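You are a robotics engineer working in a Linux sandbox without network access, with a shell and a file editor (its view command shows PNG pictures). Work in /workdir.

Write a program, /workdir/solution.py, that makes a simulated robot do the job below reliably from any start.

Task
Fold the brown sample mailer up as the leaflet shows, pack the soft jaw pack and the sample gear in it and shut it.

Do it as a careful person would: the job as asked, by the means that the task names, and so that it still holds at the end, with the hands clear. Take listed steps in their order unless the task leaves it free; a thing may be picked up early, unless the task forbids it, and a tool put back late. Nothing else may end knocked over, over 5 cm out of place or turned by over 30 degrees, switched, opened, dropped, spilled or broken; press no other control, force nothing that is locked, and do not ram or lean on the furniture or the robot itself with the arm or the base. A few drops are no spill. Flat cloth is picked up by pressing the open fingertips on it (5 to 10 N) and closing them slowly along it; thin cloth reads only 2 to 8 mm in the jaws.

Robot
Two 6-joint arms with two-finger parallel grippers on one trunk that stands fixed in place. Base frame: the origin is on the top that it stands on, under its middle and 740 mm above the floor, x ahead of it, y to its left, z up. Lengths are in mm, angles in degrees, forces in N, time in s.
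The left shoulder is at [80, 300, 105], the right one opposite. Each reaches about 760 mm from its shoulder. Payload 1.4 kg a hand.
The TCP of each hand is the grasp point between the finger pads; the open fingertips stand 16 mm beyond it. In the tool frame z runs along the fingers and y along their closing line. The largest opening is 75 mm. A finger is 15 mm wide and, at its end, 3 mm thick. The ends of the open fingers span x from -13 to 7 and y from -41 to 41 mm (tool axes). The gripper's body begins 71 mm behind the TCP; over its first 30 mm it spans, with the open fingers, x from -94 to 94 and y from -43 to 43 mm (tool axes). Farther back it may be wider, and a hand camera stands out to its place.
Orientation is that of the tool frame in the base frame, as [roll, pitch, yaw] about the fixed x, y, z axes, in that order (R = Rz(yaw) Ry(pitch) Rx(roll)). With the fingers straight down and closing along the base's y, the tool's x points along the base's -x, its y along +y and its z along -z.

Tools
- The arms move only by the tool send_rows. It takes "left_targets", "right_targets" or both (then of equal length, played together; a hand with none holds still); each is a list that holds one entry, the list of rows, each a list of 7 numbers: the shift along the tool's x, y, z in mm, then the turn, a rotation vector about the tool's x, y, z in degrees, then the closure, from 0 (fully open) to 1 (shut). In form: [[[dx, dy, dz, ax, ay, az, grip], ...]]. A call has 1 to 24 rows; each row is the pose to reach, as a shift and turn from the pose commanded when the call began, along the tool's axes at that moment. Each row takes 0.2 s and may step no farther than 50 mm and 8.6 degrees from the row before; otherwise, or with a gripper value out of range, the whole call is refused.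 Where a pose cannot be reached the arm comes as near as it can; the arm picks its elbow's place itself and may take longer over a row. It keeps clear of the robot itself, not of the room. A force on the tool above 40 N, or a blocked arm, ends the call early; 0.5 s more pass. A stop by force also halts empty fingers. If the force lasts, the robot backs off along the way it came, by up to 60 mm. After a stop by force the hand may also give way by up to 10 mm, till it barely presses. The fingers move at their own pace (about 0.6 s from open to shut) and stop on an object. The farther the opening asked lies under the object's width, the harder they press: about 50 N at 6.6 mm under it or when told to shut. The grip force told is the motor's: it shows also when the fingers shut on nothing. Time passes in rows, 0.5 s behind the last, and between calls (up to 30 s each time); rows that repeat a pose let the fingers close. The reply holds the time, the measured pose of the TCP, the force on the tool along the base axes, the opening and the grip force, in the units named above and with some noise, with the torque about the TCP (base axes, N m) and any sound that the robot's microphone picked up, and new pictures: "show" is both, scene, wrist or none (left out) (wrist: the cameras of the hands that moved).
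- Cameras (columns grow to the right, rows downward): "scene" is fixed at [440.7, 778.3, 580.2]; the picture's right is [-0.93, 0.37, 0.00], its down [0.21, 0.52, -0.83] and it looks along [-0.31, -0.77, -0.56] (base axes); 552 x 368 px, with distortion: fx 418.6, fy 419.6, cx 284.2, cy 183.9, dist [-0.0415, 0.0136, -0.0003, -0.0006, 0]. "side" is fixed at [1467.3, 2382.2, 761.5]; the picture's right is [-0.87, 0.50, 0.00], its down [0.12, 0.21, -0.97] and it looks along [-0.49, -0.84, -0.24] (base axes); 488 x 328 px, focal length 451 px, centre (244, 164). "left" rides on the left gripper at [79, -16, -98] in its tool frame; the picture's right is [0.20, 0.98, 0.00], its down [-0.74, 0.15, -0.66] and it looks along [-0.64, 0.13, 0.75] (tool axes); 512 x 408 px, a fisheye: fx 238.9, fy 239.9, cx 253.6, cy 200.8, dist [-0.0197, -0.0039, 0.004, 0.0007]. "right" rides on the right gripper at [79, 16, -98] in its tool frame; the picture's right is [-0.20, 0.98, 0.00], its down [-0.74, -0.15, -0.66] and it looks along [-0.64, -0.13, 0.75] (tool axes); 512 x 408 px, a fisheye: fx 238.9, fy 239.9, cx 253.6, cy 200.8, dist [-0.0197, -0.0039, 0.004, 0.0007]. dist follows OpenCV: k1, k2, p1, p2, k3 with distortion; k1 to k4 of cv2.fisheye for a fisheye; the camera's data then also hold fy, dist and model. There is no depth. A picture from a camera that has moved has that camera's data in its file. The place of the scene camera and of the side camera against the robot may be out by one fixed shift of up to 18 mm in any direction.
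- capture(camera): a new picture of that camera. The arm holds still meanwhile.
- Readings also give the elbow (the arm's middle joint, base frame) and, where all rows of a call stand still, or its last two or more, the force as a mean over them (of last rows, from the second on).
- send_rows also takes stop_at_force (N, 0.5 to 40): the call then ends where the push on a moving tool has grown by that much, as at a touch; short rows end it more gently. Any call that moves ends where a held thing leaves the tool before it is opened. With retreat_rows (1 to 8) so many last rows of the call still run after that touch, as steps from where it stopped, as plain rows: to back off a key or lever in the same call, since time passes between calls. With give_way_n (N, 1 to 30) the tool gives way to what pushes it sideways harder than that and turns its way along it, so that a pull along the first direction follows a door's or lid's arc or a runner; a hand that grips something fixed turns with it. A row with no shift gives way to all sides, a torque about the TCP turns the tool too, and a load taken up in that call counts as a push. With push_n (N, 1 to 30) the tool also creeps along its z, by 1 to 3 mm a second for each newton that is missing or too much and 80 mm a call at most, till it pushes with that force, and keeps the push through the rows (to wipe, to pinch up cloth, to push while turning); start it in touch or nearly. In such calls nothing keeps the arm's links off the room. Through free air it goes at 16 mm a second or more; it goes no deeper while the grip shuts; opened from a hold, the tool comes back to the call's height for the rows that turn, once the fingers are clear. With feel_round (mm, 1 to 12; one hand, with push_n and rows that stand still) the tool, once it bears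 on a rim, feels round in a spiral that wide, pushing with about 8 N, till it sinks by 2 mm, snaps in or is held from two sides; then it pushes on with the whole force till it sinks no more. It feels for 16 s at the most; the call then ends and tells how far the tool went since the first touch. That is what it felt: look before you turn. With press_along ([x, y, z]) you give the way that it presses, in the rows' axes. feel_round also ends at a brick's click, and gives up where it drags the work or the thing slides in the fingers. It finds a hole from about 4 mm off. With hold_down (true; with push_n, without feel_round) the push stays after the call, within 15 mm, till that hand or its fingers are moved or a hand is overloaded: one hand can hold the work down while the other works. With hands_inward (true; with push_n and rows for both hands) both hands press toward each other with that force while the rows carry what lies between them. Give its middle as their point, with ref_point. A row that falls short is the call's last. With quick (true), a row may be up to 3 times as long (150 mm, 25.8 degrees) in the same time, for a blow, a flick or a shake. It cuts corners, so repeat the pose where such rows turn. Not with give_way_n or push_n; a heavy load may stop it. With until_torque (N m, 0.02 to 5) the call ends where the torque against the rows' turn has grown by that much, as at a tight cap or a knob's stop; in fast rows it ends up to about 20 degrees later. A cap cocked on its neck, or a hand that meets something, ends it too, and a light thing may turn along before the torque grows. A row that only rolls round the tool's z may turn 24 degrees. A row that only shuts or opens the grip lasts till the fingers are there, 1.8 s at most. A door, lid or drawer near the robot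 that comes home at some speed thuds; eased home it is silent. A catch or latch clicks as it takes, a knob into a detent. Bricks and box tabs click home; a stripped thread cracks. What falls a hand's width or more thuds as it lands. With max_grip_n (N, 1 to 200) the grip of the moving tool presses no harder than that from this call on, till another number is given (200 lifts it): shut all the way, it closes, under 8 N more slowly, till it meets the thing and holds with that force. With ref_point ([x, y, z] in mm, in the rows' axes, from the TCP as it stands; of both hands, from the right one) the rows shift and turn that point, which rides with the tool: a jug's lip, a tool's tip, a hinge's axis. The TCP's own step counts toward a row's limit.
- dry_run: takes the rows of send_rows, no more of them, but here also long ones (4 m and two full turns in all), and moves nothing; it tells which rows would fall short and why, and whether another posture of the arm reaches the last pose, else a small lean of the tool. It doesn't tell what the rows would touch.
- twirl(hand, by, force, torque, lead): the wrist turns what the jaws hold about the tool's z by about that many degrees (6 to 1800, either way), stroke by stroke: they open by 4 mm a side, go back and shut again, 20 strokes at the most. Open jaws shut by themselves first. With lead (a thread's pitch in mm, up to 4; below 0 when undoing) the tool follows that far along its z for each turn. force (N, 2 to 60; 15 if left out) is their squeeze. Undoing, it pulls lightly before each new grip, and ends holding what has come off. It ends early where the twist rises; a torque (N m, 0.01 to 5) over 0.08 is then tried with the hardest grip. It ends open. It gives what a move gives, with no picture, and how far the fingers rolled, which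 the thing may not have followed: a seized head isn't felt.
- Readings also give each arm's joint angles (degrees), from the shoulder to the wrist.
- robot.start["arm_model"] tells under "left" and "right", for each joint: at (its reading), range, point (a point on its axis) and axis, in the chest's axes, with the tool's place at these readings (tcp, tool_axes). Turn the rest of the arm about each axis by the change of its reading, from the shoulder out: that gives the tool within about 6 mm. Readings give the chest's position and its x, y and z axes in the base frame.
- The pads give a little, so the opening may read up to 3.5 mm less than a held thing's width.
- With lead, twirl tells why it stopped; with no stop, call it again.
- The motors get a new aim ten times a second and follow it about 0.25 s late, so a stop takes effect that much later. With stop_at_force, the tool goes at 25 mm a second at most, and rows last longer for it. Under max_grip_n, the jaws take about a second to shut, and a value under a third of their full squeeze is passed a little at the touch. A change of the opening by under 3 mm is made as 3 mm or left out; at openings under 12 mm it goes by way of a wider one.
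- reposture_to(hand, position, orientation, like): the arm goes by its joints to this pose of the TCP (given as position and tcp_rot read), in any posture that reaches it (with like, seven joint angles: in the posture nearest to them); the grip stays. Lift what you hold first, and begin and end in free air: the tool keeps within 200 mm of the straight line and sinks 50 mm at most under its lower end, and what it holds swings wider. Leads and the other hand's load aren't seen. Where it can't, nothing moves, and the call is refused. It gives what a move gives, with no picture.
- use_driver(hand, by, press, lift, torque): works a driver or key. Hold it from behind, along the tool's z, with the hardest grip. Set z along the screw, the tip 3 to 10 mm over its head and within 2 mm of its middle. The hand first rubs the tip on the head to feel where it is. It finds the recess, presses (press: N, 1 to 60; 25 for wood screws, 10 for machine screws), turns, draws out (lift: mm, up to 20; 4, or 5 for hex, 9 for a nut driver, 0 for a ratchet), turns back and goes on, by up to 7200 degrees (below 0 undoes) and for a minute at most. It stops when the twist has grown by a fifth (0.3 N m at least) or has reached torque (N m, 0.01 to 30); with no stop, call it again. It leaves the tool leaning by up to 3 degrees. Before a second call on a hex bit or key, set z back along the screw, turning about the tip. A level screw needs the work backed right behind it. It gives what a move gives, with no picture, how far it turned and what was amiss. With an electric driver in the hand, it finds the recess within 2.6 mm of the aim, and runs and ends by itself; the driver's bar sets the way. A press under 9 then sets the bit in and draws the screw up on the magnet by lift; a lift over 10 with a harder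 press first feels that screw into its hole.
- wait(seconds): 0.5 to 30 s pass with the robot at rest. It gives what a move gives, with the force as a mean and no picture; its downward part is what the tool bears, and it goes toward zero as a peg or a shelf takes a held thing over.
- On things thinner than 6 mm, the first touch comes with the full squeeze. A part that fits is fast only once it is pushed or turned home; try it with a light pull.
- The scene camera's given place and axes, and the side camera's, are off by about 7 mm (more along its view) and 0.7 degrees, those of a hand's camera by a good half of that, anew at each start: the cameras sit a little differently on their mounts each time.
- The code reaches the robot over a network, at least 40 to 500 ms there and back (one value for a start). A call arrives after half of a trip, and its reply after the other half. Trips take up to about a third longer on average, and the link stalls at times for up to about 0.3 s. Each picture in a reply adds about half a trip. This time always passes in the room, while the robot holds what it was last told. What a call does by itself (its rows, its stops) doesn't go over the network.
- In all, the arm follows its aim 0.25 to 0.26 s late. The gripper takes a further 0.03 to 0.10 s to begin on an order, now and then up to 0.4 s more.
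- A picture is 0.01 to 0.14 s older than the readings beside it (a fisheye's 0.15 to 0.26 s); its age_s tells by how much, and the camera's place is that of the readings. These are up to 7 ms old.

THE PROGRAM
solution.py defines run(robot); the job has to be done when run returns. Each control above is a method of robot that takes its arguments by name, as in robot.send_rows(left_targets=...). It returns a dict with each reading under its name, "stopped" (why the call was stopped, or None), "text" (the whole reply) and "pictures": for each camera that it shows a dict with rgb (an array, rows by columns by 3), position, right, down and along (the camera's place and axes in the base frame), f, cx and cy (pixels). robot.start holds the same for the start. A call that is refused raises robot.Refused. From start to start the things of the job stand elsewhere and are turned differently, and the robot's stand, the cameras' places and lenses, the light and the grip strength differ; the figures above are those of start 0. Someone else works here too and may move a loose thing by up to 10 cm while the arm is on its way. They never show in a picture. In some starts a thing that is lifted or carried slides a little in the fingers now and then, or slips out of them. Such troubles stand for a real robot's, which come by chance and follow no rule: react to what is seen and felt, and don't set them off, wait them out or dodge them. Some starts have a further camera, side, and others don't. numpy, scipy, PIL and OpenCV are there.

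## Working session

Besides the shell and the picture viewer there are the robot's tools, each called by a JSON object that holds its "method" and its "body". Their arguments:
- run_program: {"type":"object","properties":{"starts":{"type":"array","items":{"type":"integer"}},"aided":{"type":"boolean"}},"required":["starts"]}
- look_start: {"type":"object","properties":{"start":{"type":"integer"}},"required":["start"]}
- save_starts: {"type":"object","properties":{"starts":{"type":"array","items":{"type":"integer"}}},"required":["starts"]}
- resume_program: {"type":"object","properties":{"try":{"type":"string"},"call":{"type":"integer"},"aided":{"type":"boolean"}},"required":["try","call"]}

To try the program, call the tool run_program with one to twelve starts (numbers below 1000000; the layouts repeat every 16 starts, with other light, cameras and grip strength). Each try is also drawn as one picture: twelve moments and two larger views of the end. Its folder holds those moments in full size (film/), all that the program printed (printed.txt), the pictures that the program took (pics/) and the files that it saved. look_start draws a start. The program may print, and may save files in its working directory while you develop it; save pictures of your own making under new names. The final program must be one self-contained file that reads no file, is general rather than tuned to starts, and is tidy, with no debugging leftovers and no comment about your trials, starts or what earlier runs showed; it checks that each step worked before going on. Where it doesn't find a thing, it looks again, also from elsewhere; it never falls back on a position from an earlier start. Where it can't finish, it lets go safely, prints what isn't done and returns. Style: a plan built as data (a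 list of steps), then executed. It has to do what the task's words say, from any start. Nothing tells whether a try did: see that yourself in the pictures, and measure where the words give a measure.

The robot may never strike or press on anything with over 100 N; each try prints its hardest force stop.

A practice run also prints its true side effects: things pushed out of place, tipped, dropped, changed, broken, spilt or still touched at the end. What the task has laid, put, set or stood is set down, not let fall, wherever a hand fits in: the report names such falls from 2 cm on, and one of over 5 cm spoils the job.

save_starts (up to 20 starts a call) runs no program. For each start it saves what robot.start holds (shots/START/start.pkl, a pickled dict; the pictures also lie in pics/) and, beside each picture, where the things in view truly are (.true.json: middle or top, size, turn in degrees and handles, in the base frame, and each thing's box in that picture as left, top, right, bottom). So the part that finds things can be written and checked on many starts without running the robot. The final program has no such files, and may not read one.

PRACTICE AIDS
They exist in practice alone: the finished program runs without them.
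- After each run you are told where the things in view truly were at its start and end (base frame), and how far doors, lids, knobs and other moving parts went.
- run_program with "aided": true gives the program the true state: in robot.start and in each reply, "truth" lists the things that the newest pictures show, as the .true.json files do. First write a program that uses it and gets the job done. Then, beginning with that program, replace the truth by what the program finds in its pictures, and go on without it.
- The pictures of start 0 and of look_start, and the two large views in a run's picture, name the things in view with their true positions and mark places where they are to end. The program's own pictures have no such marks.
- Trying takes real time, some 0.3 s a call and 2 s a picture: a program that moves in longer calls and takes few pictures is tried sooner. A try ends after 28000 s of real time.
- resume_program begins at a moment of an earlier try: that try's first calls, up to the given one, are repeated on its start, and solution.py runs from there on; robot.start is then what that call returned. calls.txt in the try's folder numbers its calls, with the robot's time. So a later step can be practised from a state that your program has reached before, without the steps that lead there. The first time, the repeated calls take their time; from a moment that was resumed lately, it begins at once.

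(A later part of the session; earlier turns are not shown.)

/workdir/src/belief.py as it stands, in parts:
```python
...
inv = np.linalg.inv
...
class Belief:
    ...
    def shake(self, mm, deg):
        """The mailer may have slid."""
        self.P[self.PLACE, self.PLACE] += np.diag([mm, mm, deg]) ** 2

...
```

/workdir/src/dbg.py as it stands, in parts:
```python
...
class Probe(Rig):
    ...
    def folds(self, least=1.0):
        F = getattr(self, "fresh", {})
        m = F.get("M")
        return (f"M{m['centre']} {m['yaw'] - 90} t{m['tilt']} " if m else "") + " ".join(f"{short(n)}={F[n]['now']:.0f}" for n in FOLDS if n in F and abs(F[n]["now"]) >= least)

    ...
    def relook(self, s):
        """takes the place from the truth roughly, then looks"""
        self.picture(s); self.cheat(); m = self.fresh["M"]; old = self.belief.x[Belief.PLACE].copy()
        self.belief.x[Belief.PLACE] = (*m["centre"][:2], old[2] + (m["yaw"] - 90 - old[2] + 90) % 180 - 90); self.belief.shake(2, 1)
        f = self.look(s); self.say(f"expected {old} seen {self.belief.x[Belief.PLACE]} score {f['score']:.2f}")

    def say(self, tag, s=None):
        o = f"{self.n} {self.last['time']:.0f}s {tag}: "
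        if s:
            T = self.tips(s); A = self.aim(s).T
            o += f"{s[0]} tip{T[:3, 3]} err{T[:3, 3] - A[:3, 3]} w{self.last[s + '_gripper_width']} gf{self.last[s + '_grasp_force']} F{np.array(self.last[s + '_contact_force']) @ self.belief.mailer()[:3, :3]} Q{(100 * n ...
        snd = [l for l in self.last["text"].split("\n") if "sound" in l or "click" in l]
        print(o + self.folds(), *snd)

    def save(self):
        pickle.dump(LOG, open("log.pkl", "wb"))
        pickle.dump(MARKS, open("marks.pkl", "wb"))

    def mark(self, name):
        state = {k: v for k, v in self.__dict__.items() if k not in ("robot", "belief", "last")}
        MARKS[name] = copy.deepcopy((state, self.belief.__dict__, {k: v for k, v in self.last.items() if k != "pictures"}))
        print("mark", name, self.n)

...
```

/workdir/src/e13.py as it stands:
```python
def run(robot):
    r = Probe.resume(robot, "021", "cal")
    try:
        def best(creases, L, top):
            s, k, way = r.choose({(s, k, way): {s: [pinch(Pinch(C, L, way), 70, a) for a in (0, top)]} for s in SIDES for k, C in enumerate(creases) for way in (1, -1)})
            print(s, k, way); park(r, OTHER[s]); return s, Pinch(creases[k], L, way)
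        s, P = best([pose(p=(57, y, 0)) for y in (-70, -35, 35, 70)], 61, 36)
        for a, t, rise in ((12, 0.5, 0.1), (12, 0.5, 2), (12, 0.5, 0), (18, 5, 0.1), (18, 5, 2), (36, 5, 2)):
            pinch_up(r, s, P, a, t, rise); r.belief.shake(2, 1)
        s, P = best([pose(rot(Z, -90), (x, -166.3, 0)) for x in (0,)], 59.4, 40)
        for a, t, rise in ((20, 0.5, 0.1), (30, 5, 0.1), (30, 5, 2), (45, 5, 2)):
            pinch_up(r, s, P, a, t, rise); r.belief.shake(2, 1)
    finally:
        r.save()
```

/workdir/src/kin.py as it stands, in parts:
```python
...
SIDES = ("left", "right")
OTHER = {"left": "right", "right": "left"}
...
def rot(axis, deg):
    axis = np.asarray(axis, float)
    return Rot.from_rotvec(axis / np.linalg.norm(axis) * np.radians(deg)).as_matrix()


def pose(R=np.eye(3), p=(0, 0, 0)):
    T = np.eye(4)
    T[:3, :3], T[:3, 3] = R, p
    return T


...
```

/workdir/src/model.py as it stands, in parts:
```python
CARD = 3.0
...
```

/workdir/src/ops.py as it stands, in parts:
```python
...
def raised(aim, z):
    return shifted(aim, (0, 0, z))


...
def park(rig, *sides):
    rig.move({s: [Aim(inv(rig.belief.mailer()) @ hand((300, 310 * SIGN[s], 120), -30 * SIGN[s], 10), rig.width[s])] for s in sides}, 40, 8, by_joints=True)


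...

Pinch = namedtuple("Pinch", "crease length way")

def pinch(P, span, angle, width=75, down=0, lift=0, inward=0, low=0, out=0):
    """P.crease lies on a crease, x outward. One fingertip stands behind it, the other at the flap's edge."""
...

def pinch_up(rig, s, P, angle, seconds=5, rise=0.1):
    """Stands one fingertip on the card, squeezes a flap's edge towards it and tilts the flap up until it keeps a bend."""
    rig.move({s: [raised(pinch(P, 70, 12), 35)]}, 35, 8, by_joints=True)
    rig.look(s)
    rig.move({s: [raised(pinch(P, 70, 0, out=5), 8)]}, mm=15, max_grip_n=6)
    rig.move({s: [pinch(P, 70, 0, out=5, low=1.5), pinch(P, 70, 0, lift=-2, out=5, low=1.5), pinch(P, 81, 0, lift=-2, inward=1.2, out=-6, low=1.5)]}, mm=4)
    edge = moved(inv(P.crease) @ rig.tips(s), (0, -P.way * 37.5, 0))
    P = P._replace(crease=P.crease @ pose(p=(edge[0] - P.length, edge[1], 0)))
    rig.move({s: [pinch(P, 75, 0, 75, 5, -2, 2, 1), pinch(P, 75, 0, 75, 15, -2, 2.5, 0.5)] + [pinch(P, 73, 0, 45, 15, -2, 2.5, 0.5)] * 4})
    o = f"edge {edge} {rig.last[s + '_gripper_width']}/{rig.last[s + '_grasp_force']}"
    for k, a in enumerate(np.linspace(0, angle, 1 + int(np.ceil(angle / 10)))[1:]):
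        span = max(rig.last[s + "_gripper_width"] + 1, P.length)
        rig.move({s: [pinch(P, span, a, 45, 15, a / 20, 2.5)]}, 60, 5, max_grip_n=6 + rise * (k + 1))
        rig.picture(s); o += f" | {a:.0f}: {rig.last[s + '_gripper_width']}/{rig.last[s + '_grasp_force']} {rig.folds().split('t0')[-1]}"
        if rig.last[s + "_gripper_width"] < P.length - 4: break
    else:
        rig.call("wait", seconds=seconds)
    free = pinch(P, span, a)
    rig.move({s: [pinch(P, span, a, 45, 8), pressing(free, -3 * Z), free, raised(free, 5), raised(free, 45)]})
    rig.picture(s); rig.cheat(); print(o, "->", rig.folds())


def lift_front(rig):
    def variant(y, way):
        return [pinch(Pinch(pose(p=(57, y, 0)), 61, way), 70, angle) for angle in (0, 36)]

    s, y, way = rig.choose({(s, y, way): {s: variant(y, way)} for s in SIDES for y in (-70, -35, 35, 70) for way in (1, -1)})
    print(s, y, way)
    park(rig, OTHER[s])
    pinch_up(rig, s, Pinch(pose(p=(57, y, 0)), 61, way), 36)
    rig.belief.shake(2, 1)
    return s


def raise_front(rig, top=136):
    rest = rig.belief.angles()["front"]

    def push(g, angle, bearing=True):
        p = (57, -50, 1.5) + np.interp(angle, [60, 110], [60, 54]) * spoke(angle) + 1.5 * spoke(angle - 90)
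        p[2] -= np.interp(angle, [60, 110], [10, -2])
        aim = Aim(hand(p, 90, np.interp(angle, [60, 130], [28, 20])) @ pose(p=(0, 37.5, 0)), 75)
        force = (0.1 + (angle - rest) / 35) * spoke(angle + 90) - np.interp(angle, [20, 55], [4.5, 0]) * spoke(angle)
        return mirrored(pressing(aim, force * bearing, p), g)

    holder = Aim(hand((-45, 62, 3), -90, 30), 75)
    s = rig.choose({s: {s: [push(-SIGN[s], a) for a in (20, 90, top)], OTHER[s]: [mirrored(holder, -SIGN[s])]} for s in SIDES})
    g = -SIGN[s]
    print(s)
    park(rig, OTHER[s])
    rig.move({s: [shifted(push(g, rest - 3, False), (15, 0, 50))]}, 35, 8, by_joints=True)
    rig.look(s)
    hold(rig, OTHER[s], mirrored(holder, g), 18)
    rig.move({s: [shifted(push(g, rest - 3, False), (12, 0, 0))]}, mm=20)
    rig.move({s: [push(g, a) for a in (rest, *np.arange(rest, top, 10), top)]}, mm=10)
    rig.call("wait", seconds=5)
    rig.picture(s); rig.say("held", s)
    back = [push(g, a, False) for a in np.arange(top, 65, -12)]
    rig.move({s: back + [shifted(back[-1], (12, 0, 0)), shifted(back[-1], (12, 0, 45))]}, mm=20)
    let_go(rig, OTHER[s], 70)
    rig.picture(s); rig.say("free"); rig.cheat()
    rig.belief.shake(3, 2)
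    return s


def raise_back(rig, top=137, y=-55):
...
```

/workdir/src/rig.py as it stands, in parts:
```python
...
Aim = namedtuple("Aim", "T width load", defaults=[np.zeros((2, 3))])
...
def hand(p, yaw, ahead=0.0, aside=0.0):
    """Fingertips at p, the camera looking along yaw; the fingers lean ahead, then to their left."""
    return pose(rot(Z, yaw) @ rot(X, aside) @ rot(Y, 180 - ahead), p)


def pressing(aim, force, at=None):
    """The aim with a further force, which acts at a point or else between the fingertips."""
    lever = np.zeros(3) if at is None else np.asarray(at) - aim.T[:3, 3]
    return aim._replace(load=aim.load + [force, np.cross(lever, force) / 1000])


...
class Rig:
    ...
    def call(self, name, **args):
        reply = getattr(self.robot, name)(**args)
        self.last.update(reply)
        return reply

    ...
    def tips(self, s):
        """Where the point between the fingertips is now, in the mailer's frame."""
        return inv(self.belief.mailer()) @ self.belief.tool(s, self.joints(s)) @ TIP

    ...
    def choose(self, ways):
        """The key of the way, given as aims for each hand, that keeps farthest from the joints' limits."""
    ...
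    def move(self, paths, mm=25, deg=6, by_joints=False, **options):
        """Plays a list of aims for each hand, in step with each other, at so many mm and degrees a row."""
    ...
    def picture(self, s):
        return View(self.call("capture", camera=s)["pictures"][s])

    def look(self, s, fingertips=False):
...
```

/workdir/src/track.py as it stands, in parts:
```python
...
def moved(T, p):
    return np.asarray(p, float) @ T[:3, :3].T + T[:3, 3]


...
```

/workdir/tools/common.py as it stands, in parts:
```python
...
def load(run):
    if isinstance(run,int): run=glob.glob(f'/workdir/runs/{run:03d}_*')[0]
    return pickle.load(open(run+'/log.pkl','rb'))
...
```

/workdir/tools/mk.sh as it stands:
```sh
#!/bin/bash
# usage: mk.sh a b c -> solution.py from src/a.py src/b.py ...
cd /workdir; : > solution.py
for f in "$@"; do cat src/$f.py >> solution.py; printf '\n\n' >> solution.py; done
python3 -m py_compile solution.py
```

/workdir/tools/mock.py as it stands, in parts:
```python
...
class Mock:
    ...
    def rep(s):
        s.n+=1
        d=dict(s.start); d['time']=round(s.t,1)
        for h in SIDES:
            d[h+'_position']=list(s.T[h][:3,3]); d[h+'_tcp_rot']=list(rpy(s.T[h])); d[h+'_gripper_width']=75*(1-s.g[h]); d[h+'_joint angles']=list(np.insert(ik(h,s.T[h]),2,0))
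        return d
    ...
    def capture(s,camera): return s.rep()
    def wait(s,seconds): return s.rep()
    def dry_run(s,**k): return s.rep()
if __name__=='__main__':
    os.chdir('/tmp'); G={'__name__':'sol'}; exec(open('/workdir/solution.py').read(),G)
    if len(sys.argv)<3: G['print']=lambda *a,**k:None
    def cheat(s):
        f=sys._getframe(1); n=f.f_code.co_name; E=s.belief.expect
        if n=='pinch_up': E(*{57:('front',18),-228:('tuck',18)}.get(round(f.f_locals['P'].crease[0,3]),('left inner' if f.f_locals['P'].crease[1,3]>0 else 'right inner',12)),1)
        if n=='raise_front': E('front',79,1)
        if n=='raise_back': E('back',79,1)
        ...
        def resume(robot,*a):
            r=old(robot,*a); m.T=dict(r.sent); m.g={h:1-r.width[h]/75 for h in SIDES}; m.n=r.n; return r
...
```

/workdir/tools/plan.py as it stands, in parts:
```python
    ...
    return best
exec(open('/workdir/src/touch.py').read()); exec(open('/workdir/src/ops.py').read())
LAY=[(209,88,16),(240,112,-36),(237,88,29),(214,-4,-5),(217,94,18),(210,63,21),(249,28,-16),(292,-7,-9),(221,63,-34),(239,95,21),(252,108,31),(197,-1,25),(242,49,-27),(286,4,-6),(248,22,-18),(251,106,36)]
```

{"method": "resume_program", "body": {"try": "021_start4", "call": 14, "aided": true}}

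```text
start 4: the program ran to its end; ended at 212 s after 124 calls; force stops 0; side effects: none; picture: runs/033_start4/film.png
truly, at the start (base frame, mm): brown sample mailer middle [217.0, 94.0, 2.0], turned 108.0 degrees; soft jaw pack middle [228.0, 372.0, 10.0], turned 27.0 degrees; brown sample mailer inside top [213.0, 93.0, 3.0], turned 108.0 degrees; sample gear middle [283.0, -300.0, 9.0], turned 20.0 degrees; thumb nut middle [315.0, -388.0, 7.0], turned 90.0 degrees; brown sample mailer right front ear middle [260.0, 235.0, 2.0], turned to -0.0 degrees (shut 90.0, open 0.0); thumb nut middle [250.0, -388.0, 7.0], turned 90.0 degrees; brown sample mailer front wall middle [299.0, 122.0, 2.0], turned to 0.0 degrees (shut 90.0, open 0.0); saddle clamp middle [255.0, -468.0, 8.0], turned 97.0 degrees; brown sample mailer right outer wall middle [176.0, 216.0, 2.0], turned to 0.0 degrees (shut 90.0, open 0.0); brown sample mailer right wall top middle [166.0, 248.0, 2.0], turned to -0.0 degrees (shut 90.0, open 0.0); ribbed hand grip middle [165.0, -379.0, 24.0], turned 90.0 degrees; brown sample mailer left inner wall middle [279.0, -92.0, 2.0], turned to 0.0 degrees (shut 90.0, open 0.0); brown sample mailer right inner wall middle [155.0, 280.0, 2.0], turned to 0.0 degrees (shut 90.0, open 0.0); knob holder middle [165.0, -378.0, 4.0], turned 90.0 degrees; brown sample mailer left wall top middle [269.0, -60.0, 2.0], turned to 0.0 degrees (shut 90.0, open 0.0)
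truly, at the end (base frame, mm): brown sample mailer middle [207.0, 104.0, 2.0], turned 108.0 degrees; soft jaw pack middle [228.0, 372.0, 10.0], turned 27.0 degrees; brown sample mailer inside top [203.0, 103.0, 3.0], turned 108.0 degrees; sample gear middle [283.0, -300.0, 9.0], turned 20.0 degrees; brown sample mailer left inner wall middle [267.0, -81.0, 10.0], turned to 16.2 degrees (shut 90.0, open 0.0); brown sample mailer left wall top middle [258.0, -50.0, 2.0], turned to -0.7 degrees (shut 90.0, open 0.0); brown sample mailer left outer wall middle [247.0, -18.0, 2.0], turned to 0.1 degrees (shut 90.0, open 0.0); brown sample mailer left back ear middle [163.0, -36.0, 2.0], turned to 0.1 degrees (shut 90.0, open 0.0); brown sample mailer left front ear middle [326.0, 17.0, 2.0], turned to 0.0 degrees (shut 90.0, open 0.0); thumb nut middle [315.0, -388.0, 7.0], turned 90.0 degrees; thumb nut middle [250.0, -388.0, 7.0], turned 90.0 degrees; ribbed hand grip middle [165.0, -379.0, 24.0], turned 90.0 degrees; knob holder middle [165.0, -378.0, 4.0], turned 90.0 degrees; brown sample mailer left lid wing middle [76.0, -53.0, 2.0], turned to 0.0 degrees (shut 90.0, open 0.0); saddle clamp middle [255.0, -468.0, 8.0], turned 97.0 degrees; brown sample mailer back wall middle [124.0, 77.0, 2.0], turned to -0.0 degrees (shut 90.0, open 0.0)
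truly, parts that move: brown sample mailer right front ear turns from 90 (shut) to 0 (open) degrees: -0 at the start, -0 to 0.2 on the way, 0.2 at the end; brown sample mailer front wall turns from 90 (shut) to 0 (open) degrees: 0 at the start, 0 to 12 on the way, 0.9 at the end; brown sample mailer right outer wall turns from 90 (shut) to 0 (open) degrees: 0 at the start, 0 to 0.1 on the way, 0.1 at the end; brown sample mailer right wall top turns from 90 (shut) to 0 (open) degrees: -0 at the start, -0 to -0 on the way, -0 at the end; brown sample mailer left inner wall turns from 90 (shut) to 0 (open) degrees: 0 at the start, -0.4 to 39.8 on the way, 16.2 at the end; brown sample mailer right inner wall turns from 90 (shut) to 0 (open) degrees: 0 at the start, 0 to 0 on the way, 0 at the end; brown sample mailer left wall top turns from 90 (shut) to 0 (open) degrees: 0 at the start, -0.8 to 10.1 on the way, -0.7 at the end; brown sample mailer left outer wall turns from 90 (shut) to 0 (open) degrees: 0 at the start, -0.2 to 0.1 on the way, 0.1 at the end
left 1 -1
edge [57.  -2.1  1. ] 72.1/9.2 | 6: 72.1/8.3  front=6 | 12: 71.7/6.5  front=12 -> M[216.0, 93.0, 2.0] 18.0 t0 
edge [56.7 -3.4  0.8] 73.2/8.8 | 6: 73.0/7.3  front=6 | 12: 61.5/0.1   -> M[215.0, 92.0, 2.0] 18.0 t0 
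edge [56.9 -2.5  0.9] 73.2/7.5 | 6: 72.9/5.3  front=6 | 12: 72.8/4.1  front=12 -> M[214.0, 92.0, 2.0] 18.0 t0 
edge [56.9 -3.2  0.6] 71.8/8.9 | 9: 71.5/6.8  front=10 | 18: 55.9/0.0   -> M[214.0, 92.0, 2.0] 18.0 t0 
edge [55.4 -2.9  0.6] 72.1/9.0 | 9: 71.8/7.2  front=10 | 18: 50.2/0.0   -> M[213.0, 91.0, 2.0] 18.0 t0 
edge [56.7 -3.1  0.6] 71.2/8.2 | 9: 71.0/6.4  front=10 | 18: 52.5/0.1   -> M[211.0, 89.0, 2.0] 18.0 t0 
left 0 -1
edge [57.1  0.4  1.2] 68.5/5.0 | 10: 68.4/3.6  rt=5 ri=5 | 20: 66.1/4.8  rt=10 ri=10 -> M[210.0, 91.0, 2.0] 18.0 t0 
edge [56.8 -0.1  0.9] 68.2/7.3 | 10: 68.0/6.0  rt=5 ri=5 | 20: 67.5/3.7  rt=10 ri=10 | 30: 45.9/0.0   -> M[209.0, 97.0, 2.0] 18.0 t0 
edge [57.3 -0.8  0.7] 70.2/4.9 | 10: 67.6/7.7  rt=5 ri=5 | 20: 59.8/6.8  rt=6 ri=12 | 30: 54.4/12.3  rt=4 ri=25 -> M[208.0, 101.0, 2.0] 18.0 t0 ri=7
edge [57.3  0.1  0.8] 70.0/4.8 | 9: 67.3/7.6  rt=3 ri=13 | 18: 55.5/10.9  rt=1 ri=23 | 27: 55.4/10.5  rt=2 ri=31 | 36: 55.2/8.7  rt=3 ri=40 -> M[207.0, 104.0, 2.0] 18.0 t0 ri=16
```

```bash
cd /workdir; python3 - <<'E'
exec(open('/workdir/tools/common.py').read())
import collections
acc=collections.defaultdict(list)
for n in range(16):
  for f in glob.glob(f'/workdir/shots/{n}/pics/*.true.json'):
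    t=json.load(open(f))['things']; m=[x for x in t if x['name']=='brown sample mailer']
    if not m: continue
    m=m[0]; M=pose(rot(Z,m['yaw']-90),(*m['centre'][:2],0))
    for x in t:
        if 'mailer' in x['name'] and 'centre' in x: acc[x['name']].append((moved(inv(M),x['centre']),x.get('size')))
for k,v in acc.items(): print(k[19:],np.mean([a for a,b in v],0).round(1),v[0][1],len(v))
print([x for x in t if 'front wall' in x['name']])
E
python3 tools/show.py 33 3 4 crop=290,165,390,235 $(python3 - <<'E'
exec(open('/workdir/tools/common.py').read())
L=load(glob.glob('/workdir/runs/033*')[0]); print(*[l['n'] for l in L if l['name']=='capture'][1:10])
E
)
```

```text
 [0. 0. 2.] [196.0, 113.0, 3.0] 64
 right front ear [ 85.4 120.1   2. ] None 52
 front wall [86.9  0.3  2. ] None 28
 right wall top [ -0.1 162.9   2. ] None 44
 right outer wall [ -0.3 129.1   2. ] None 44
 left inner wall [   0.5 -196.     2. ] None 56
 right inner wall [ -0.3 196.    2. ] None 56
 left wall top [   0.4 -162.7    2. ] None 48
 left front ear [  85.8 -119.5    2. ] None 44
 right lid wing [-173.9  108.6    2. ] None 12
 left outer wall [   0.1 -128.9    2. ] None 24
 right back ear [-85.9 119.9   2. ] None 20
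 left back ear [ -84.8 -120.4    2. ] None 4
[]
```

View /workdir/pics/m.png

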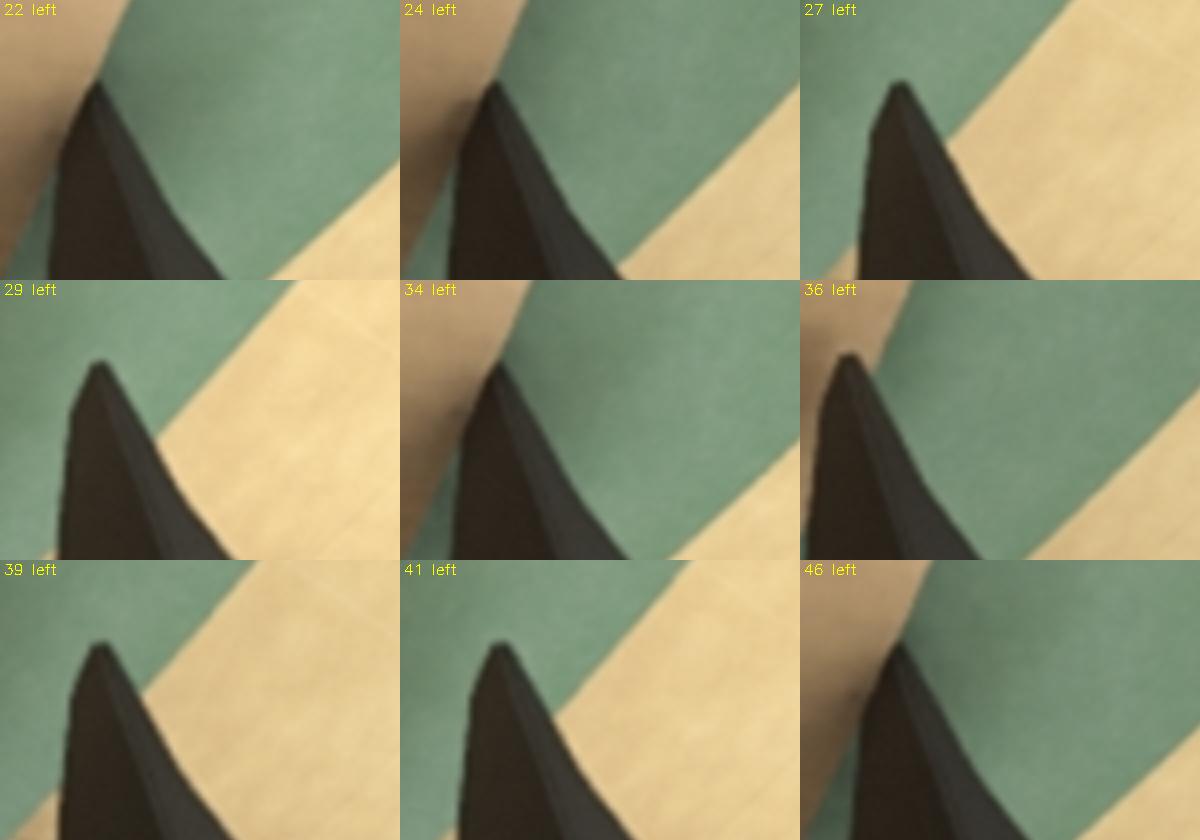

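```bash
cd /workdir; python3 - <<'E'
s=open('src/ops.py').read()
a=s.index("def pinch_up"); b=s.index("def lift_front")
new='''def pinch_up(rig, s, P, angle, seconds=5, grips=(9, 12), step=12):
    """Stands one fingertip on the card, squeezes a flap's edge towards it and tilts the flap up until it keeps a bend."""
    w = P.length + 3
    rig.move({s: [raised(pinch(P, w, 12), 35)]}, 35, 8, by_joints=True)
    rig.look(s)
    rig.move({s: [raised(pinch(P, w - 5, 0, w, out=5), 8)]}, mm=15, max_grip_n=grips[0])
    rig.move({s: [pinch(P, w - 5, 0, w, out=5, low=1.5), pinch(P, w - 5, 0, w, lift=-2, out=5, low=1.5), pinch(P, w + 6, 0, w, lift=-2, inward=1.2, out=-6, low=1.5)]}, mm=4)
    edge = moved(inv(P.crease) @ rig.tips(s), (0, -P.way * rig.last[s + "_gripper_width"] / 2, 0))
    P = P._replace(crease=P.crease @ pose(p=(edge[0] - P.length, edge[1], 0)))
    shut = P.length - 15
    rig.move({s: [pinch(P, w, 0, w, 5, -2, 2, 1), pinch(P, w, 0, w, 14, -2, 2, 0.5)] + [pinch(P, P.length, 0, shut, 14, -2, 2, 0.5)] * 4})
    o = f"edge {edge} {rig.last[s + '_gripper_width']}/{rig.last[s + '_grasp_force']}"
    for k, a in enumerate(np.linspace(0, angle, 1 + int(np.ceil(angle / step)))[1:]):
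        rig.move({s: [pinch(P, P.length, a, shut, 14, a / 20, 2)]}, 60, 6, max_grip_n=grips[1])
        rig.picture(s); o += f" | {a:.0f}: {rig.last[s + '_gripper_width']}/{rig.last[s + '_grasp_force']} {rig.folds().split('t0')[-1]}"
        if rig.last[s + "_gripper_width"] < P.length - 9: break
    else:
        rig.call("wait", seconds=seconds)
    free = pinch(P, P.length, a)
    rig.move({s: [pinch(P, P.length, a, shut, 8), pressing(free, -3 * Z), free, raised(free, 5), raised(free, 45)]})
    rig.picture(s); rig.cheat(); print(o, "->", rig.folds())


'''
open('src/ops.py','w').write(s[:a]+new+s[b:])
s=open('src/e13.py').read()
s=s.replace("for a, t, rise in ((12, 0.5, 0.1), (12, 0.5, 2), (12, 0.5, 0), (18, 5, 0.1), (18, 5, 2), (36, 5, 2)):","for a, t, rise in ((13, 0.5, (9, 9)), (13, 0.5, (9, 12)), (13, 0.5, (12, 12)), (13, 0.5, (12, 15)), (13, 0.5, (9, 15)), (36, 5, (9, 13)), (36, 5, (9, 13))):")
s=s.replace("for a, t, rise in ((20, 0.5, 0.1), (30, 5, 0.1), (30, 5, 2), (45, 5, 2)):","for a, t, rise in ((13, 0.5, (9, 9)), (13, 0.5, (9, 12)), (13, 0.5, (12, 15)), (36, 5, (9, 13))):").replace("t, rise);","t, rise, 13);")
open('src/e13.py','w').write(s)
E
tools/mk.sh kin cam model track belief rig touch dbg ops e13; python3 tools/mock.py 4 2>&1 | tail -3
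```

```text
mock done 115 calls 106 s
```

{"method": "resume_program", "body": {"try": "021_start4", "call": 14, "aided": true}}

```text
start 4: the program ran to its end; ended at 231 s after 123 calls; force stops 0; side effects: none; picture: runs/034_start4/film.png
truly, at the start (base frame, mm): brown sample mailer middle [217.0, 94.0, 2.0], turned 108.0 degrees; soft jaw pack middle [228.0, 372.0, 10.0], turned 27.0 degrees; brown sample mailer inside top [213.0, 93.0, 3.0], turned 108.0 degrees; sample gear middle [283.0, -300.0, 9.0], turned 20.0 degrees; thumb nut middle [315.0, -388.0, 7.0], turned 90.0 degrees; brown sample mailer right front ear middle [260.0, 235.0, 2.0], turned to -0.0 degrees (shut 90.0, open 0.0); thumb nut middle [250.0, -388.0, 7.0], turned 90.0 degrees; brown sample mailer front wall middle [299.0, 122.0, 2.0], turned to 0.0 degrees (shut 90.0, open 0.0); saddle clamp middle [255.0, -468.0, 8.0], turned 97.0 degrees; brown sample mailer right outer wall middle [176.0, 216.0, 2.0], turned to 0.0 degrees (shut 90.0, open 0.0); brown sample mailer right wall top middle [166.0, 248.0, 2.0], turned to -0.0 degrees (shut 90.0, open 0.0); ribbed hand grip middle [165.0, -379.0, 24.0], turned 90.0 degrees; brown sample mailer left inner wall middle [279.0, -92.0, 2.0], turned to 0.0 degrees (shut 90.0, open 0.0); brown sample mailer right inner wall middle [155.0, 280.0, 2.0], turned to 0.0 degrees (shut 90.0, open 0.0); knob holder middle [165.0, -378.0, 4.0], turned 90.0 degrees; brown sample mailer left wall top middle [269.0, -60.0, 2.0], turned to 0.0 degrees (shut 90.0, open 0.0)
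truly, at the end (base frame, mm): brown sample mailer middle [208.0, 108.0, 2.0], turned 109.0 degrees; soft jaw pack middle [228.0, 372.0, 10.0], turned 27.0 degrees; brown sample mailer inside top [204.0, 107.0, 3.0], turned 109.0 degrees; sample gear middle [283.0, -300.0, 9.0], turned 20.0 degrees; brown sample mailer left inner wall middle [272.0, -76.0, 9.0], turned to 14.5 degrees (shut 90.0, open 0.0); brown sample mailer left wall top middle [262.0, -46.0, 2.0], turned to -0.4 degrees (shut 90.0, open 0.0); brown sample mailer left outer wall middle [251.0, -14.0, 2.0], turned to 0.0 degrees (shut 90.0, open 0.0); brown sample mailer left front ear middle [325.0, 22.0, 15.0], turned to 0.0 degrees (shut 90.0, open 0.0); brown sample mailer left back ear middle [167.0, -34.0, 2.0], turned to 0.0 degrees (shut 90.0, open 0.0); thumb nut middle [315.0, -388.0, 7.0], turned 90.0 degrees; thumb nut middle [250.0, -388.0, 7.0], turned 90.0 degrees; ribbed hand grip middle [165.0, -379.0, 24.0], turned 90.0 degrees; knob holder middle [165.0, -378.0, 4.0], turned 90.0 degrees; brown sample mailer left lid wing middle [81.0, -53.0, 2.0], turned to 0.1 degrees (shut 90.0, open 0.0); saddle clamp middle [255.0, -468.0, 8.0], turned 97.0 degrees; brown sample mailer front wall middle [286.0, 135.0, 16.0], turned to 28.2 degrees (shut 90.0, open 0.0)
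truly, parts that move: brown sample mailer right front ear turns from 90 (shut) to 0 (open) degrees: -0 at the start, -0 to -0 on the way, 0 at the end; brown sample mailer front wall turns from 90 (shut) to 0 (open) degrees: 0 at the start, 0 to 54.1 on the way, 28.2 at the end; brown sample mailer right outer wall turns from 90 (shut) to 0 (open) degrees: 0 at the start, 0 to 0.4 on the way, 0.1 at the end; brown sample mailer right wall top turns from 90 (shut) to 0 (open) degrees: -0 at the start, -0 to -0 on the way, -0 at the end; brown sample mailer left inner wall turns from 90 (shut) to 0 (open) degrees: 0 at the start, 0 to 33.2 on the way, 14.5 at the end; brown sample mailer right inner wall turns from 90 (shut) to 0 (open) degrees: 0 at the start, 0 to 0 on the way, 0 at the end; brown sample mailer left wall top turns from 90 (shut) to 0 (open) degrees: 0 at the start, -0.7 to 4.4 on the way, -0.4 at the end; brown sample mailer left outer wall turns from 90 (shut) to 0 (open) degrees: 0 at the start, -0.1 to 0.4 on the way, 0 at the end
left 1 -1
edge [58.2 -2.2  1.4] 61.3/7.6 | 13: 60.9/5.3   -> M[216.0, 93.0, 2.0] 18.0 t0 
edge [56.6 -2.9  1. ] 60.8/10.1 | 13: 60.1/7.9  front=13 -> M[215.0, 92.0, 2.0] 18.0 t0 
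edge [58.6 -1.9  0.9] 57.4/8.6 | 13: 57.4/7.8  front=13 -> M[214.0, 92.0, 2.0] 18.0 t0 
edge [56.4 -2.3  0.5] 61.6/10.0 | 13: 48.0/0.1   -> M[212.0, 91.0, 2.0] 18.0 t0 
edge [56.8 -2.3  0.6] 59.7/5.1 | 13: 58.3/9.0  front=13 -> M[211.0, 90.0, 2.0] 18.0 t0 
edge [57.4 -3.   0.6] 61.0/6.1 | 12: 58.0/10.0  front=12 | 24: 58.0/9.3  front=24 | 36: 57.8/8.4  front=36 -> M[210.0, 90.0, 2.0] 17.0 t0 front=16
edge [57.8 -1.7  0.3] 56.5/10.2 | 12: 56.2/7.4  front=29 | 24: 55.0/11.1  front=41 | 36: 54.8/8.1  front=54 -> M[210.0, 90.0, 2.0] 17.0 t0 front=28
left 0 -1
edge [57.9  0.1  2. ] 52.6/9.8 | 13: 52.6/9.5  front=28 ri=13 -> M[210.0, 94.0, 2.0] 18.0 t0 front=28
edge [56.8  0.3  1.9] 53.5/8.9 | 13: 53.5/8.8  front=28 ri=13 -> M[209.0, 103.0, 2.0] 19.0 t0 front=28
edge [57.5  1.3  1.4] 53.5/10.2 | 13: 53.5/10.1  front=28 ri=13 -> M[208.0, 107.0, 2.0] 19.0 t0 front=28
edge [57.7  1.   1.3] 53.5/8.5 | 12: 53.5/8.1  front=28 ri=12 | 24: 53.5/8.0  front=28 rt=3 ri=22 | 36: 52.4/10.2  front=28 rt=4 ri=33 -> M[208.0, 108.0, 2.0] 19.0 t0 front=28 ri=14
```

```bash
cd /workdir; python3 - <<'E'
s=open('src/ops.py').read()
a=s.index("Pinch = namedtuple"); b=s.index("def raise_front")
new='''Pinch = namedtuple("Pinch", "edge length way")


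def pinch(P, angle, width, down=0, lift=0, inward=0, low=0, out=0):
    """P.edge lies on a flap's edge, x outward. One fingertip is at that edge, the other in the flap's crease."""
    F = P.edge @ pose(p=(out - P.length, 0, CARD)) @ pose(rot(Y, np.degrees((CARD + low) / P.length) - angle))
    aim = pressing(Aim(F @ hand(X * P.length / 2, 90 * P.way), width), -down * Z, F[:3, 3])
    return pressing(aim, F[:3, 2] * lift - F[:3, 0] * inward, moved(F, X * P.length))


def pinch_up(rig, s, P, angle, spare=0):
    """Squeezes a flap between its edge and its crease, and holds it tilted up until it keeps a bend."""
    wide, shut = P.length + spare, P.length - 15
    rig.move({s: [raised(pinch(P, 12, wide), 35)]}, 35, 8, by_joints=True)
    rig.look(s)
    rig.move({s: [raised(pinch(P, 0, wide, out=5), 8)]}, mm=15, max_grip_n=11)
    rig.move({s: [pinch(P, 0, wide, low=1.5, out=5), pinch(P, 0, wide, 0, -2, 0, 1.5, 5), pinch(P, 0, wide, 0, -2, 1.2, 1.5, -6)]}, mm=4)
    P = P._replace(edge=P.edge @ pose(p=(inv(P.edge) @ rig.tips(s))[:3, 3] * (1, 1, 0) + X * wide / 2))
    rig.move({s: [pinch(P, 0, wide, 5, -2, 2, 1), pinch(P, 0, wide, 14, -2, 2, 0.5)] + [pinch(P, 0, shut, 14, -2, 2, 0.5)] * 4})
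    o = f"pinch {rig.last[s + '_gripper_width']}/{rig.last[s + '_grasp_force']}"
    rig.move({s: [pinch(P, a, shut, 14, a / 20, 2) for a in (angle / 2, angle)]}, 60, 5, max_grip_n=13)
    rig.call("wait", seconds=4)
    held = rig.last[s + "_gripper_width"] > shut + 4
    o += f" {rig.last[s + '_gripper_width']}/{rig.last[s + '_grasp_force']}"
    free = pinch(P, angle, 75)
    rig.move({s: [pinch(P, angle, shut, 8), pressing(free, -3 * Z), free, raised(free, 5), raised(pinch(P, angle - 10, 75), 45)]})
    rig.picture(s); rig.cheat(); rig.say(o)
    rig.belief.shake(3, 1)
    return held


def lift_front(rig):
    ways = {(s, y, way): Pinch(pose(p=(117.5, y, 0)), 60, way) for s in SIDES for y in (-70, -35, 35, 70) for way in (1, -1)}
    key = rig.choose({key: {key[0]: [pinch(P, angle, 60) for angle in (0, 38)]} for key, P in ways.items()})
    print(key)
    park(rig, OTHER[key[0]])
    any(pinch_up(rig, key[0], ways[key], 38, spare) for spare in (0, 1.5, -1, 0))
    return key[0]


'''
open('src/ops.py','w').write(s[:a]+new+s[b:])
E
cat > src/e10.py <<'E'
def run(robot):
    r = Probe.resume(robot, "021", "p1")
    try:
        r.move({"left": [raised(r.aim("left"), 25)]})
        if not any(pinch_up(r, "left", Pinch(pose(rot(Z, 180), (-283, 45, 0)), 57.5, -1), 32, spare) for spare in (0, 1.5, -1, 0)): return
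        r.relook("left")
        r.mark("pinched")
        r.move({"left": [Aim(hand((18, -55, 100), -90, 0, -10), 0)]}, by_joints=True)
        raise_back(r); r.relook("right")
        r.mark("back")
    finally:
        r.save()
E
tools/mk.sh kin cam model track belief rig touch dbg ops e10; python3 tools/mock.py 4 2>&1 | tail -5
```

```text
  File "<string>", line 818, in pinch_up
  File "/workdir/tools/mock.py", line 47, in cheat
    if n=='pinch_up': E(*{57:('front',18),-228:('tuck',18)}.get(round(f.f_locals['P'].crease[0,3]),('left inner' if f.f_locals['P'].crease[1,3]>0 else 'right inner',12)),1)
                                                                      ^^^^^^^^^^^^^^^^^^^^^^
AttributeError: 'Pinch' object has no attribute 'crease'
```

```bash
cd /workdir; python3 - <<'E'
s=open('tools/mock.py').read()
a=s.index("        if n=='pinch_up': E("); b=s.index("        if n=='raise_front'")
s=s[:a]+"        if n=='pinch_up': e=f.f_locals['P'].edge[:3,3]; E(*(('front',18) if e[0]>90 else ('tuck',15) if e[0]<-250 else ('left inner' if e[1]>0 else 'right inner',14)),1); f.f_locals['rig'].last[f.f_locals['s']+'_gripper_width']=60\n"+s[b:]
s=s.replace("    def wait(s,seconds): return s.rep()","    def wait(s,seconds):\n        d=s.rep()\n        for h in SIDES:\n            if 38<d[h+'_gripper_width']<46: d[h+'_gripper_width']=57\n        return d")
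open('tools/mock.py','w').write(s)
E
python3 tools/mock.py 4 2>&1 | tail -5
```

```text
call 67 ['raise_back'] rig.move({"right": [rod(-296, 8, 36), rod(-288, 3, 36), rod(: {'right floor': (6, 'plate')}
call 71 ['raise_back'] rig.move({"right": [rod(-190, 70, 14), rod(-150, 58, 13), ro: {'right floor': (10, 'plate')}
mock done 82 calls 48 s
```

{"method": "resume_program", "body": {"try": "021_start4", "call": 47, "aided": true}}

```text
start 4: the program ran to its end; ended at 176 s after 35 calls; force stops 0; side effects: none; picture: runs/035_start4/film.png
truly, at the start (base frame, mm): brown sample mailer middle [217.0, 94.0, 2.0], turned 108.0 degrees; soft jaw pack middle [228.0, 372.0, 10.0], turned 27.0 degrees; brown sample mailer inside top [213.0, 93.0, 3.0], turned 108.0 degrees; sample gear middle [283.0, -300.0, 9.0], turned 20.0 degrees; thumb nut middle [315.0, -388.0, 7.0], turned 90.0 degrees; brown sample mailer right front ear middle [260.0, 235.0, 2.0], turned to -0.0 degrees (shut 90.0, open 0.0); thumb nut middle [250.0, -388.0, 7.0], turned 90.0 degrees; brown sample mailer front wall middle [299.0, 122.0, 2.0], turned to 0.0 degrees (shut 90.0, open 0.0); saddle clamp middle [255.0, -468.0, 8.0], turned 97.0 degrees; brown sample mailer right outer wall middle [176.0, 216.0, 2.0], turned to 0.0 degrees (shut 90.0, open 0.0); brown sample mailer right wall top middle [166.0, 248.0, 2.0], turned to -0.0 degrees (shut 90.0, open 0.0); ribbed hand grip middle [165.0, -379.0, 24.0], turned 90.0 degrees; brown sample mailer left inner wall middle [279.0, -92.0, 2.0], turned to 0.0 degrees (shut 90.0, open 0.0); brown sample mailer right inner wall middle [155.0, 280.0, 2.0], turned to 0.0 degrees (shut 90.0, open 0.0); knob holder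 middle [165.0, -378.0, 4.0], turned 90.0 degrees; brown sample mailer left wall top middle [269.0, -60.0, 2.0], turned to 0.0 degrees (shut 90.0, open 0.0)
truly, at the end (base frame, mm): brown sample mailer middle [256.0, 114.0, 2.0], turned -179.0 degrees; soft jaw pack middle [228.0, 372.0, 10.0], turned 27.0 degrees; sample gear middle [283.0, -300.0, 9.0], turned 20.0 degrees; brown sample mailer front wall middle [255.0, 181.0, 30.0], turned to 69.6 degrees (shut 90.0, open 0.0); brown sample mailer left front ear middle [375.0, 182.0, 29.0], turned to -0.1 degrees (shut 90.0, open 0.0); brown sample mailer left outer wall middle [385.0, 115.0, 2.0], turned to 0.1 degrees (shut 90.0, open 0.0); brown sample mailer back wall middle [257.0, 49.0, 31.0], turned to 73.9 degrees (shut 90.0, open 0.0); brown sample mailer left back ear middle [377.0, 51.0, 30.0], turned to 0.1 degrees (shut 90.0, open 0.0); brown sample mailer lid middle [257.0, 29.0, 114.0], turned to 4.3 degrees (shut 90.0, open 0.0); brown sample mailer left lid wing middle [367.0, 30.0, 114.0], turned to -1.3 degrees (shut 90.0, open 0.0); brown sample mailer left wall top middle [419.0, 116.0, 2.0], turned to 0.0 degrees (shut 90.0, open 0.0); brown sample mailer tuck flap middle [257.0, 19.0, 195.0], turned to 13.3 degrees (shut 90.0, open 0.0); brown sample mailer left inner wall middle [452.0, 116.0, 2.0], turned to 0.0 degrees (shut 90.0, open 0.0); brown sample mailer right front ear middle [135.0, 179.0, 29.0], turned to -0.1 degrees (shut 90.0, open 0.0); brown sample mailer right lid wing middle [148.0, 28.0, 115.0], turned to 0.4 degrees (shut 90.0, open 0.0); brown sample mailer right outer wall middle [127.0, 112.0, 2.0], turned to 0.1 degrees (shut 90.0, open 0.0)
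truly, parts that move: brown sample mailer right front ear turns from 90 (shut) to 0 (open) degrees: -0 at the start, -0.1 to -0 on the way, -0.1 at the end; brown sample mailer front wall turns from 90 (shut) to 0 (open) degrees: 0 at the start, 0 to 78.5 on the way, 69.6 at the end; brown sample mailer right outer wall turns from 90 (shut) to 0 (open) degrees: 0 at the start, 0 to 0.1 on the way, 0.1 at the end; brown sample mailer right wall top turns from 90 (shut) to 0 (open) degrees: -0 at the start, -0 to -0 on the way, -0 at the end; brown sample mailer left inner wall turns from 90 (shut) to 0 (open) degrees: 0 at the start, 0 to 0 on the way, 0 at the end; brown sample mailer right inner wall turns from 90 (shut) to 0 (open) degrees: 0 at the start, 0 to 0 on the way, -0 at the end; brown sample mailer left wall top turns from 90 (shut) to 0 (open) degrees: 0 at the start, 0 to 0 on the way, 0 at the end; brown sample mailer back wall turns from 90 (shut) to 0 (open) degrees: 0 at the start, 0 to 131 on the way, 73.9 at the end
58 124s pinch 51.0/8.3 51.0/8.4: M[256.0, 112.0, 2.0] -269.0 t0 tuck=14
60 124s expected [258.3 108.3  91. ] seen [259.1 110.8  90.9] score 0.96: M[256.0, 112.0, 2.0] -269.0 t0 tuck=14
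mark pinched 60
68 147s under: r tip[-269.1  -54.2    2.4] err[-1.1  0.8 -0.6] w0.0 gf39.4 F[-2.3 -0.4  0.2] Q[-1 -3  0] M[256.0, 112.0, 2.0] -269.0 t0 front=70 tuck=15
70 150s up: r tip[-239.8  -56.2   66. ] err[-1.8 -1.2 -4. ] w0.0 gf38.6 F[-1.  -1.  -0.9] Q[-2  0 -1] M[256.0, 112.0, 2.0] -269.0 t0 front=70 back=11 lid=9 tuck=18
72 153s entered: r tip[-121.4  -53.4   35.3] err[ -6.4   1.6 -10.7] w0.0 gf38.6 F[-4.8  0.7 -1. ] Q[-2  1  3] M[256.0, 113.0, 2.0] -269.0 t0 front=70 back=22 lid=30 tuck=15
74 157s 90: r tip[-58.1 -55.3  62.5] err[ 1.9 -0.3  7. ] w0.0 gf39.2 F[-3.6 -0.3  0.7] Q[-2  0 -1] M[256.0, 114.0, 2.0] -269.0 t0 front=70 back=86 lid=18 tuck=15
77 166s held: r tip[-14.3 -55.1  49.3] err[ 4.4 -0.1  9.7] w0.0 gf38.3 F[-3.2  0.2  4.7] Q[ 0 -3  5] M[256.0, 114.0, 2.0] -269.0 t0 front=70 back=131 lid=-6 tuck=13 rw=-3
80 174s free: M[256.0, 114.0, 2.0] -269.0 t0 front=70 back=74 lid=4 tuck=13 rw=-1
82 174s expected [258.8 111.3  91. ] seen [256. 114.  91.] score 0.29: M[256.0, 114.0, 2.0] -269.0 t0 front=70 back=74 lid=4 tuck=13 rw=-1
mark back 82
```

View /workdir/runs/035_start4/film.png

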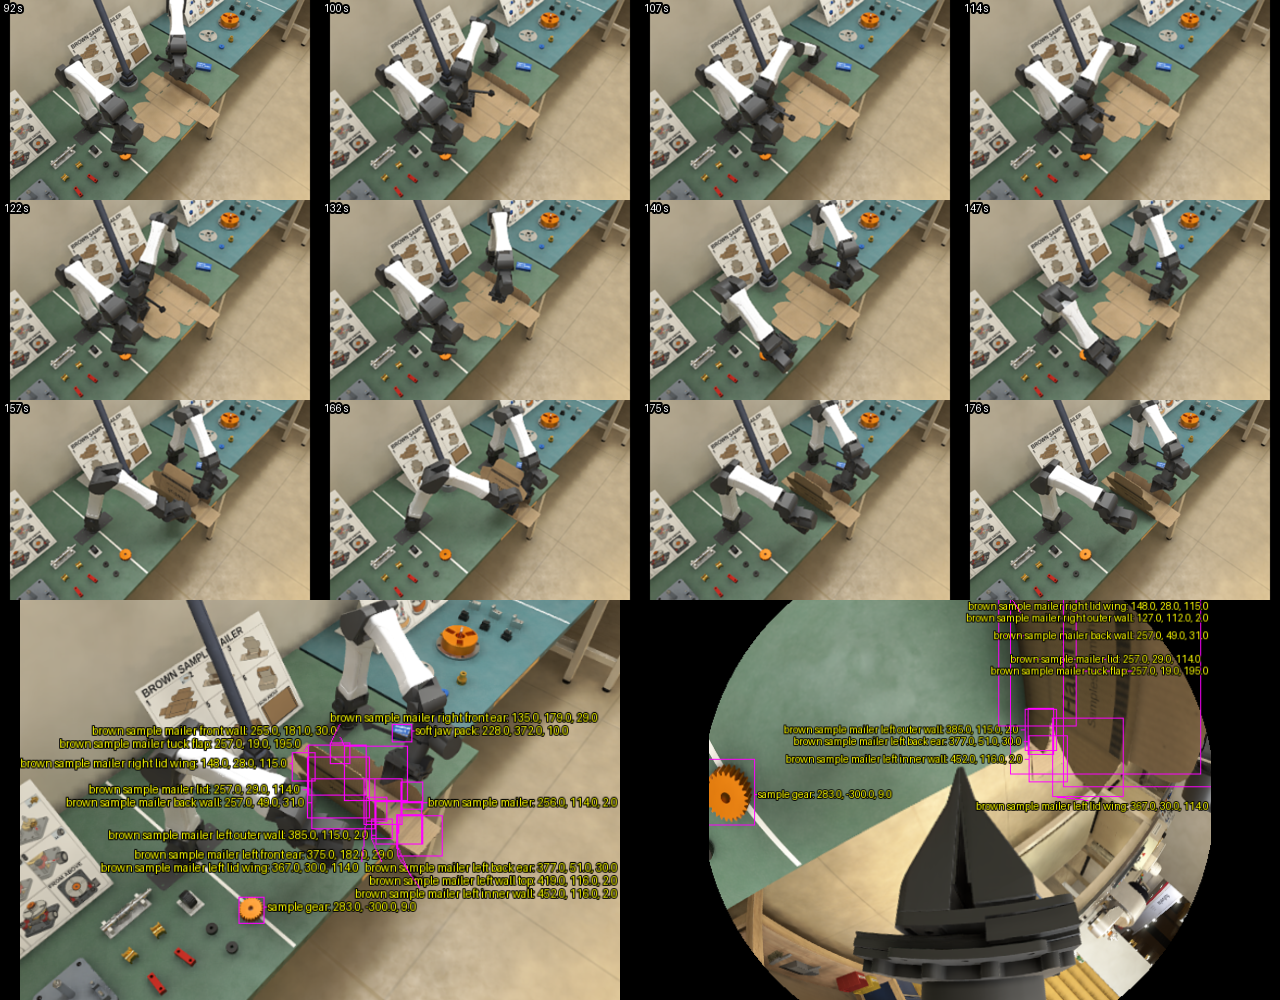

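```bash
cd /workdir; ls runs/035_start4/film; head -5 runs/035_start4/calls.txt; tail -3 runs/035_start4/calls.txt
```

```text
00_92s.png
01_100s.png
02_107s.png
03_114s.png
04_122s.png
05_132s.png
06_140s.png
07_147s.png
08_157s.png
09_166s.png
10_175s.png
11_176s.png
1 1.0 s reposture_to
2 2.1 s reposture_to
3 6.0 s send_rows
4 6.4 s capture
5 7.3 s capture
80 174.2 s capture
81 174.9 s capture
82 175.6 s capture
```

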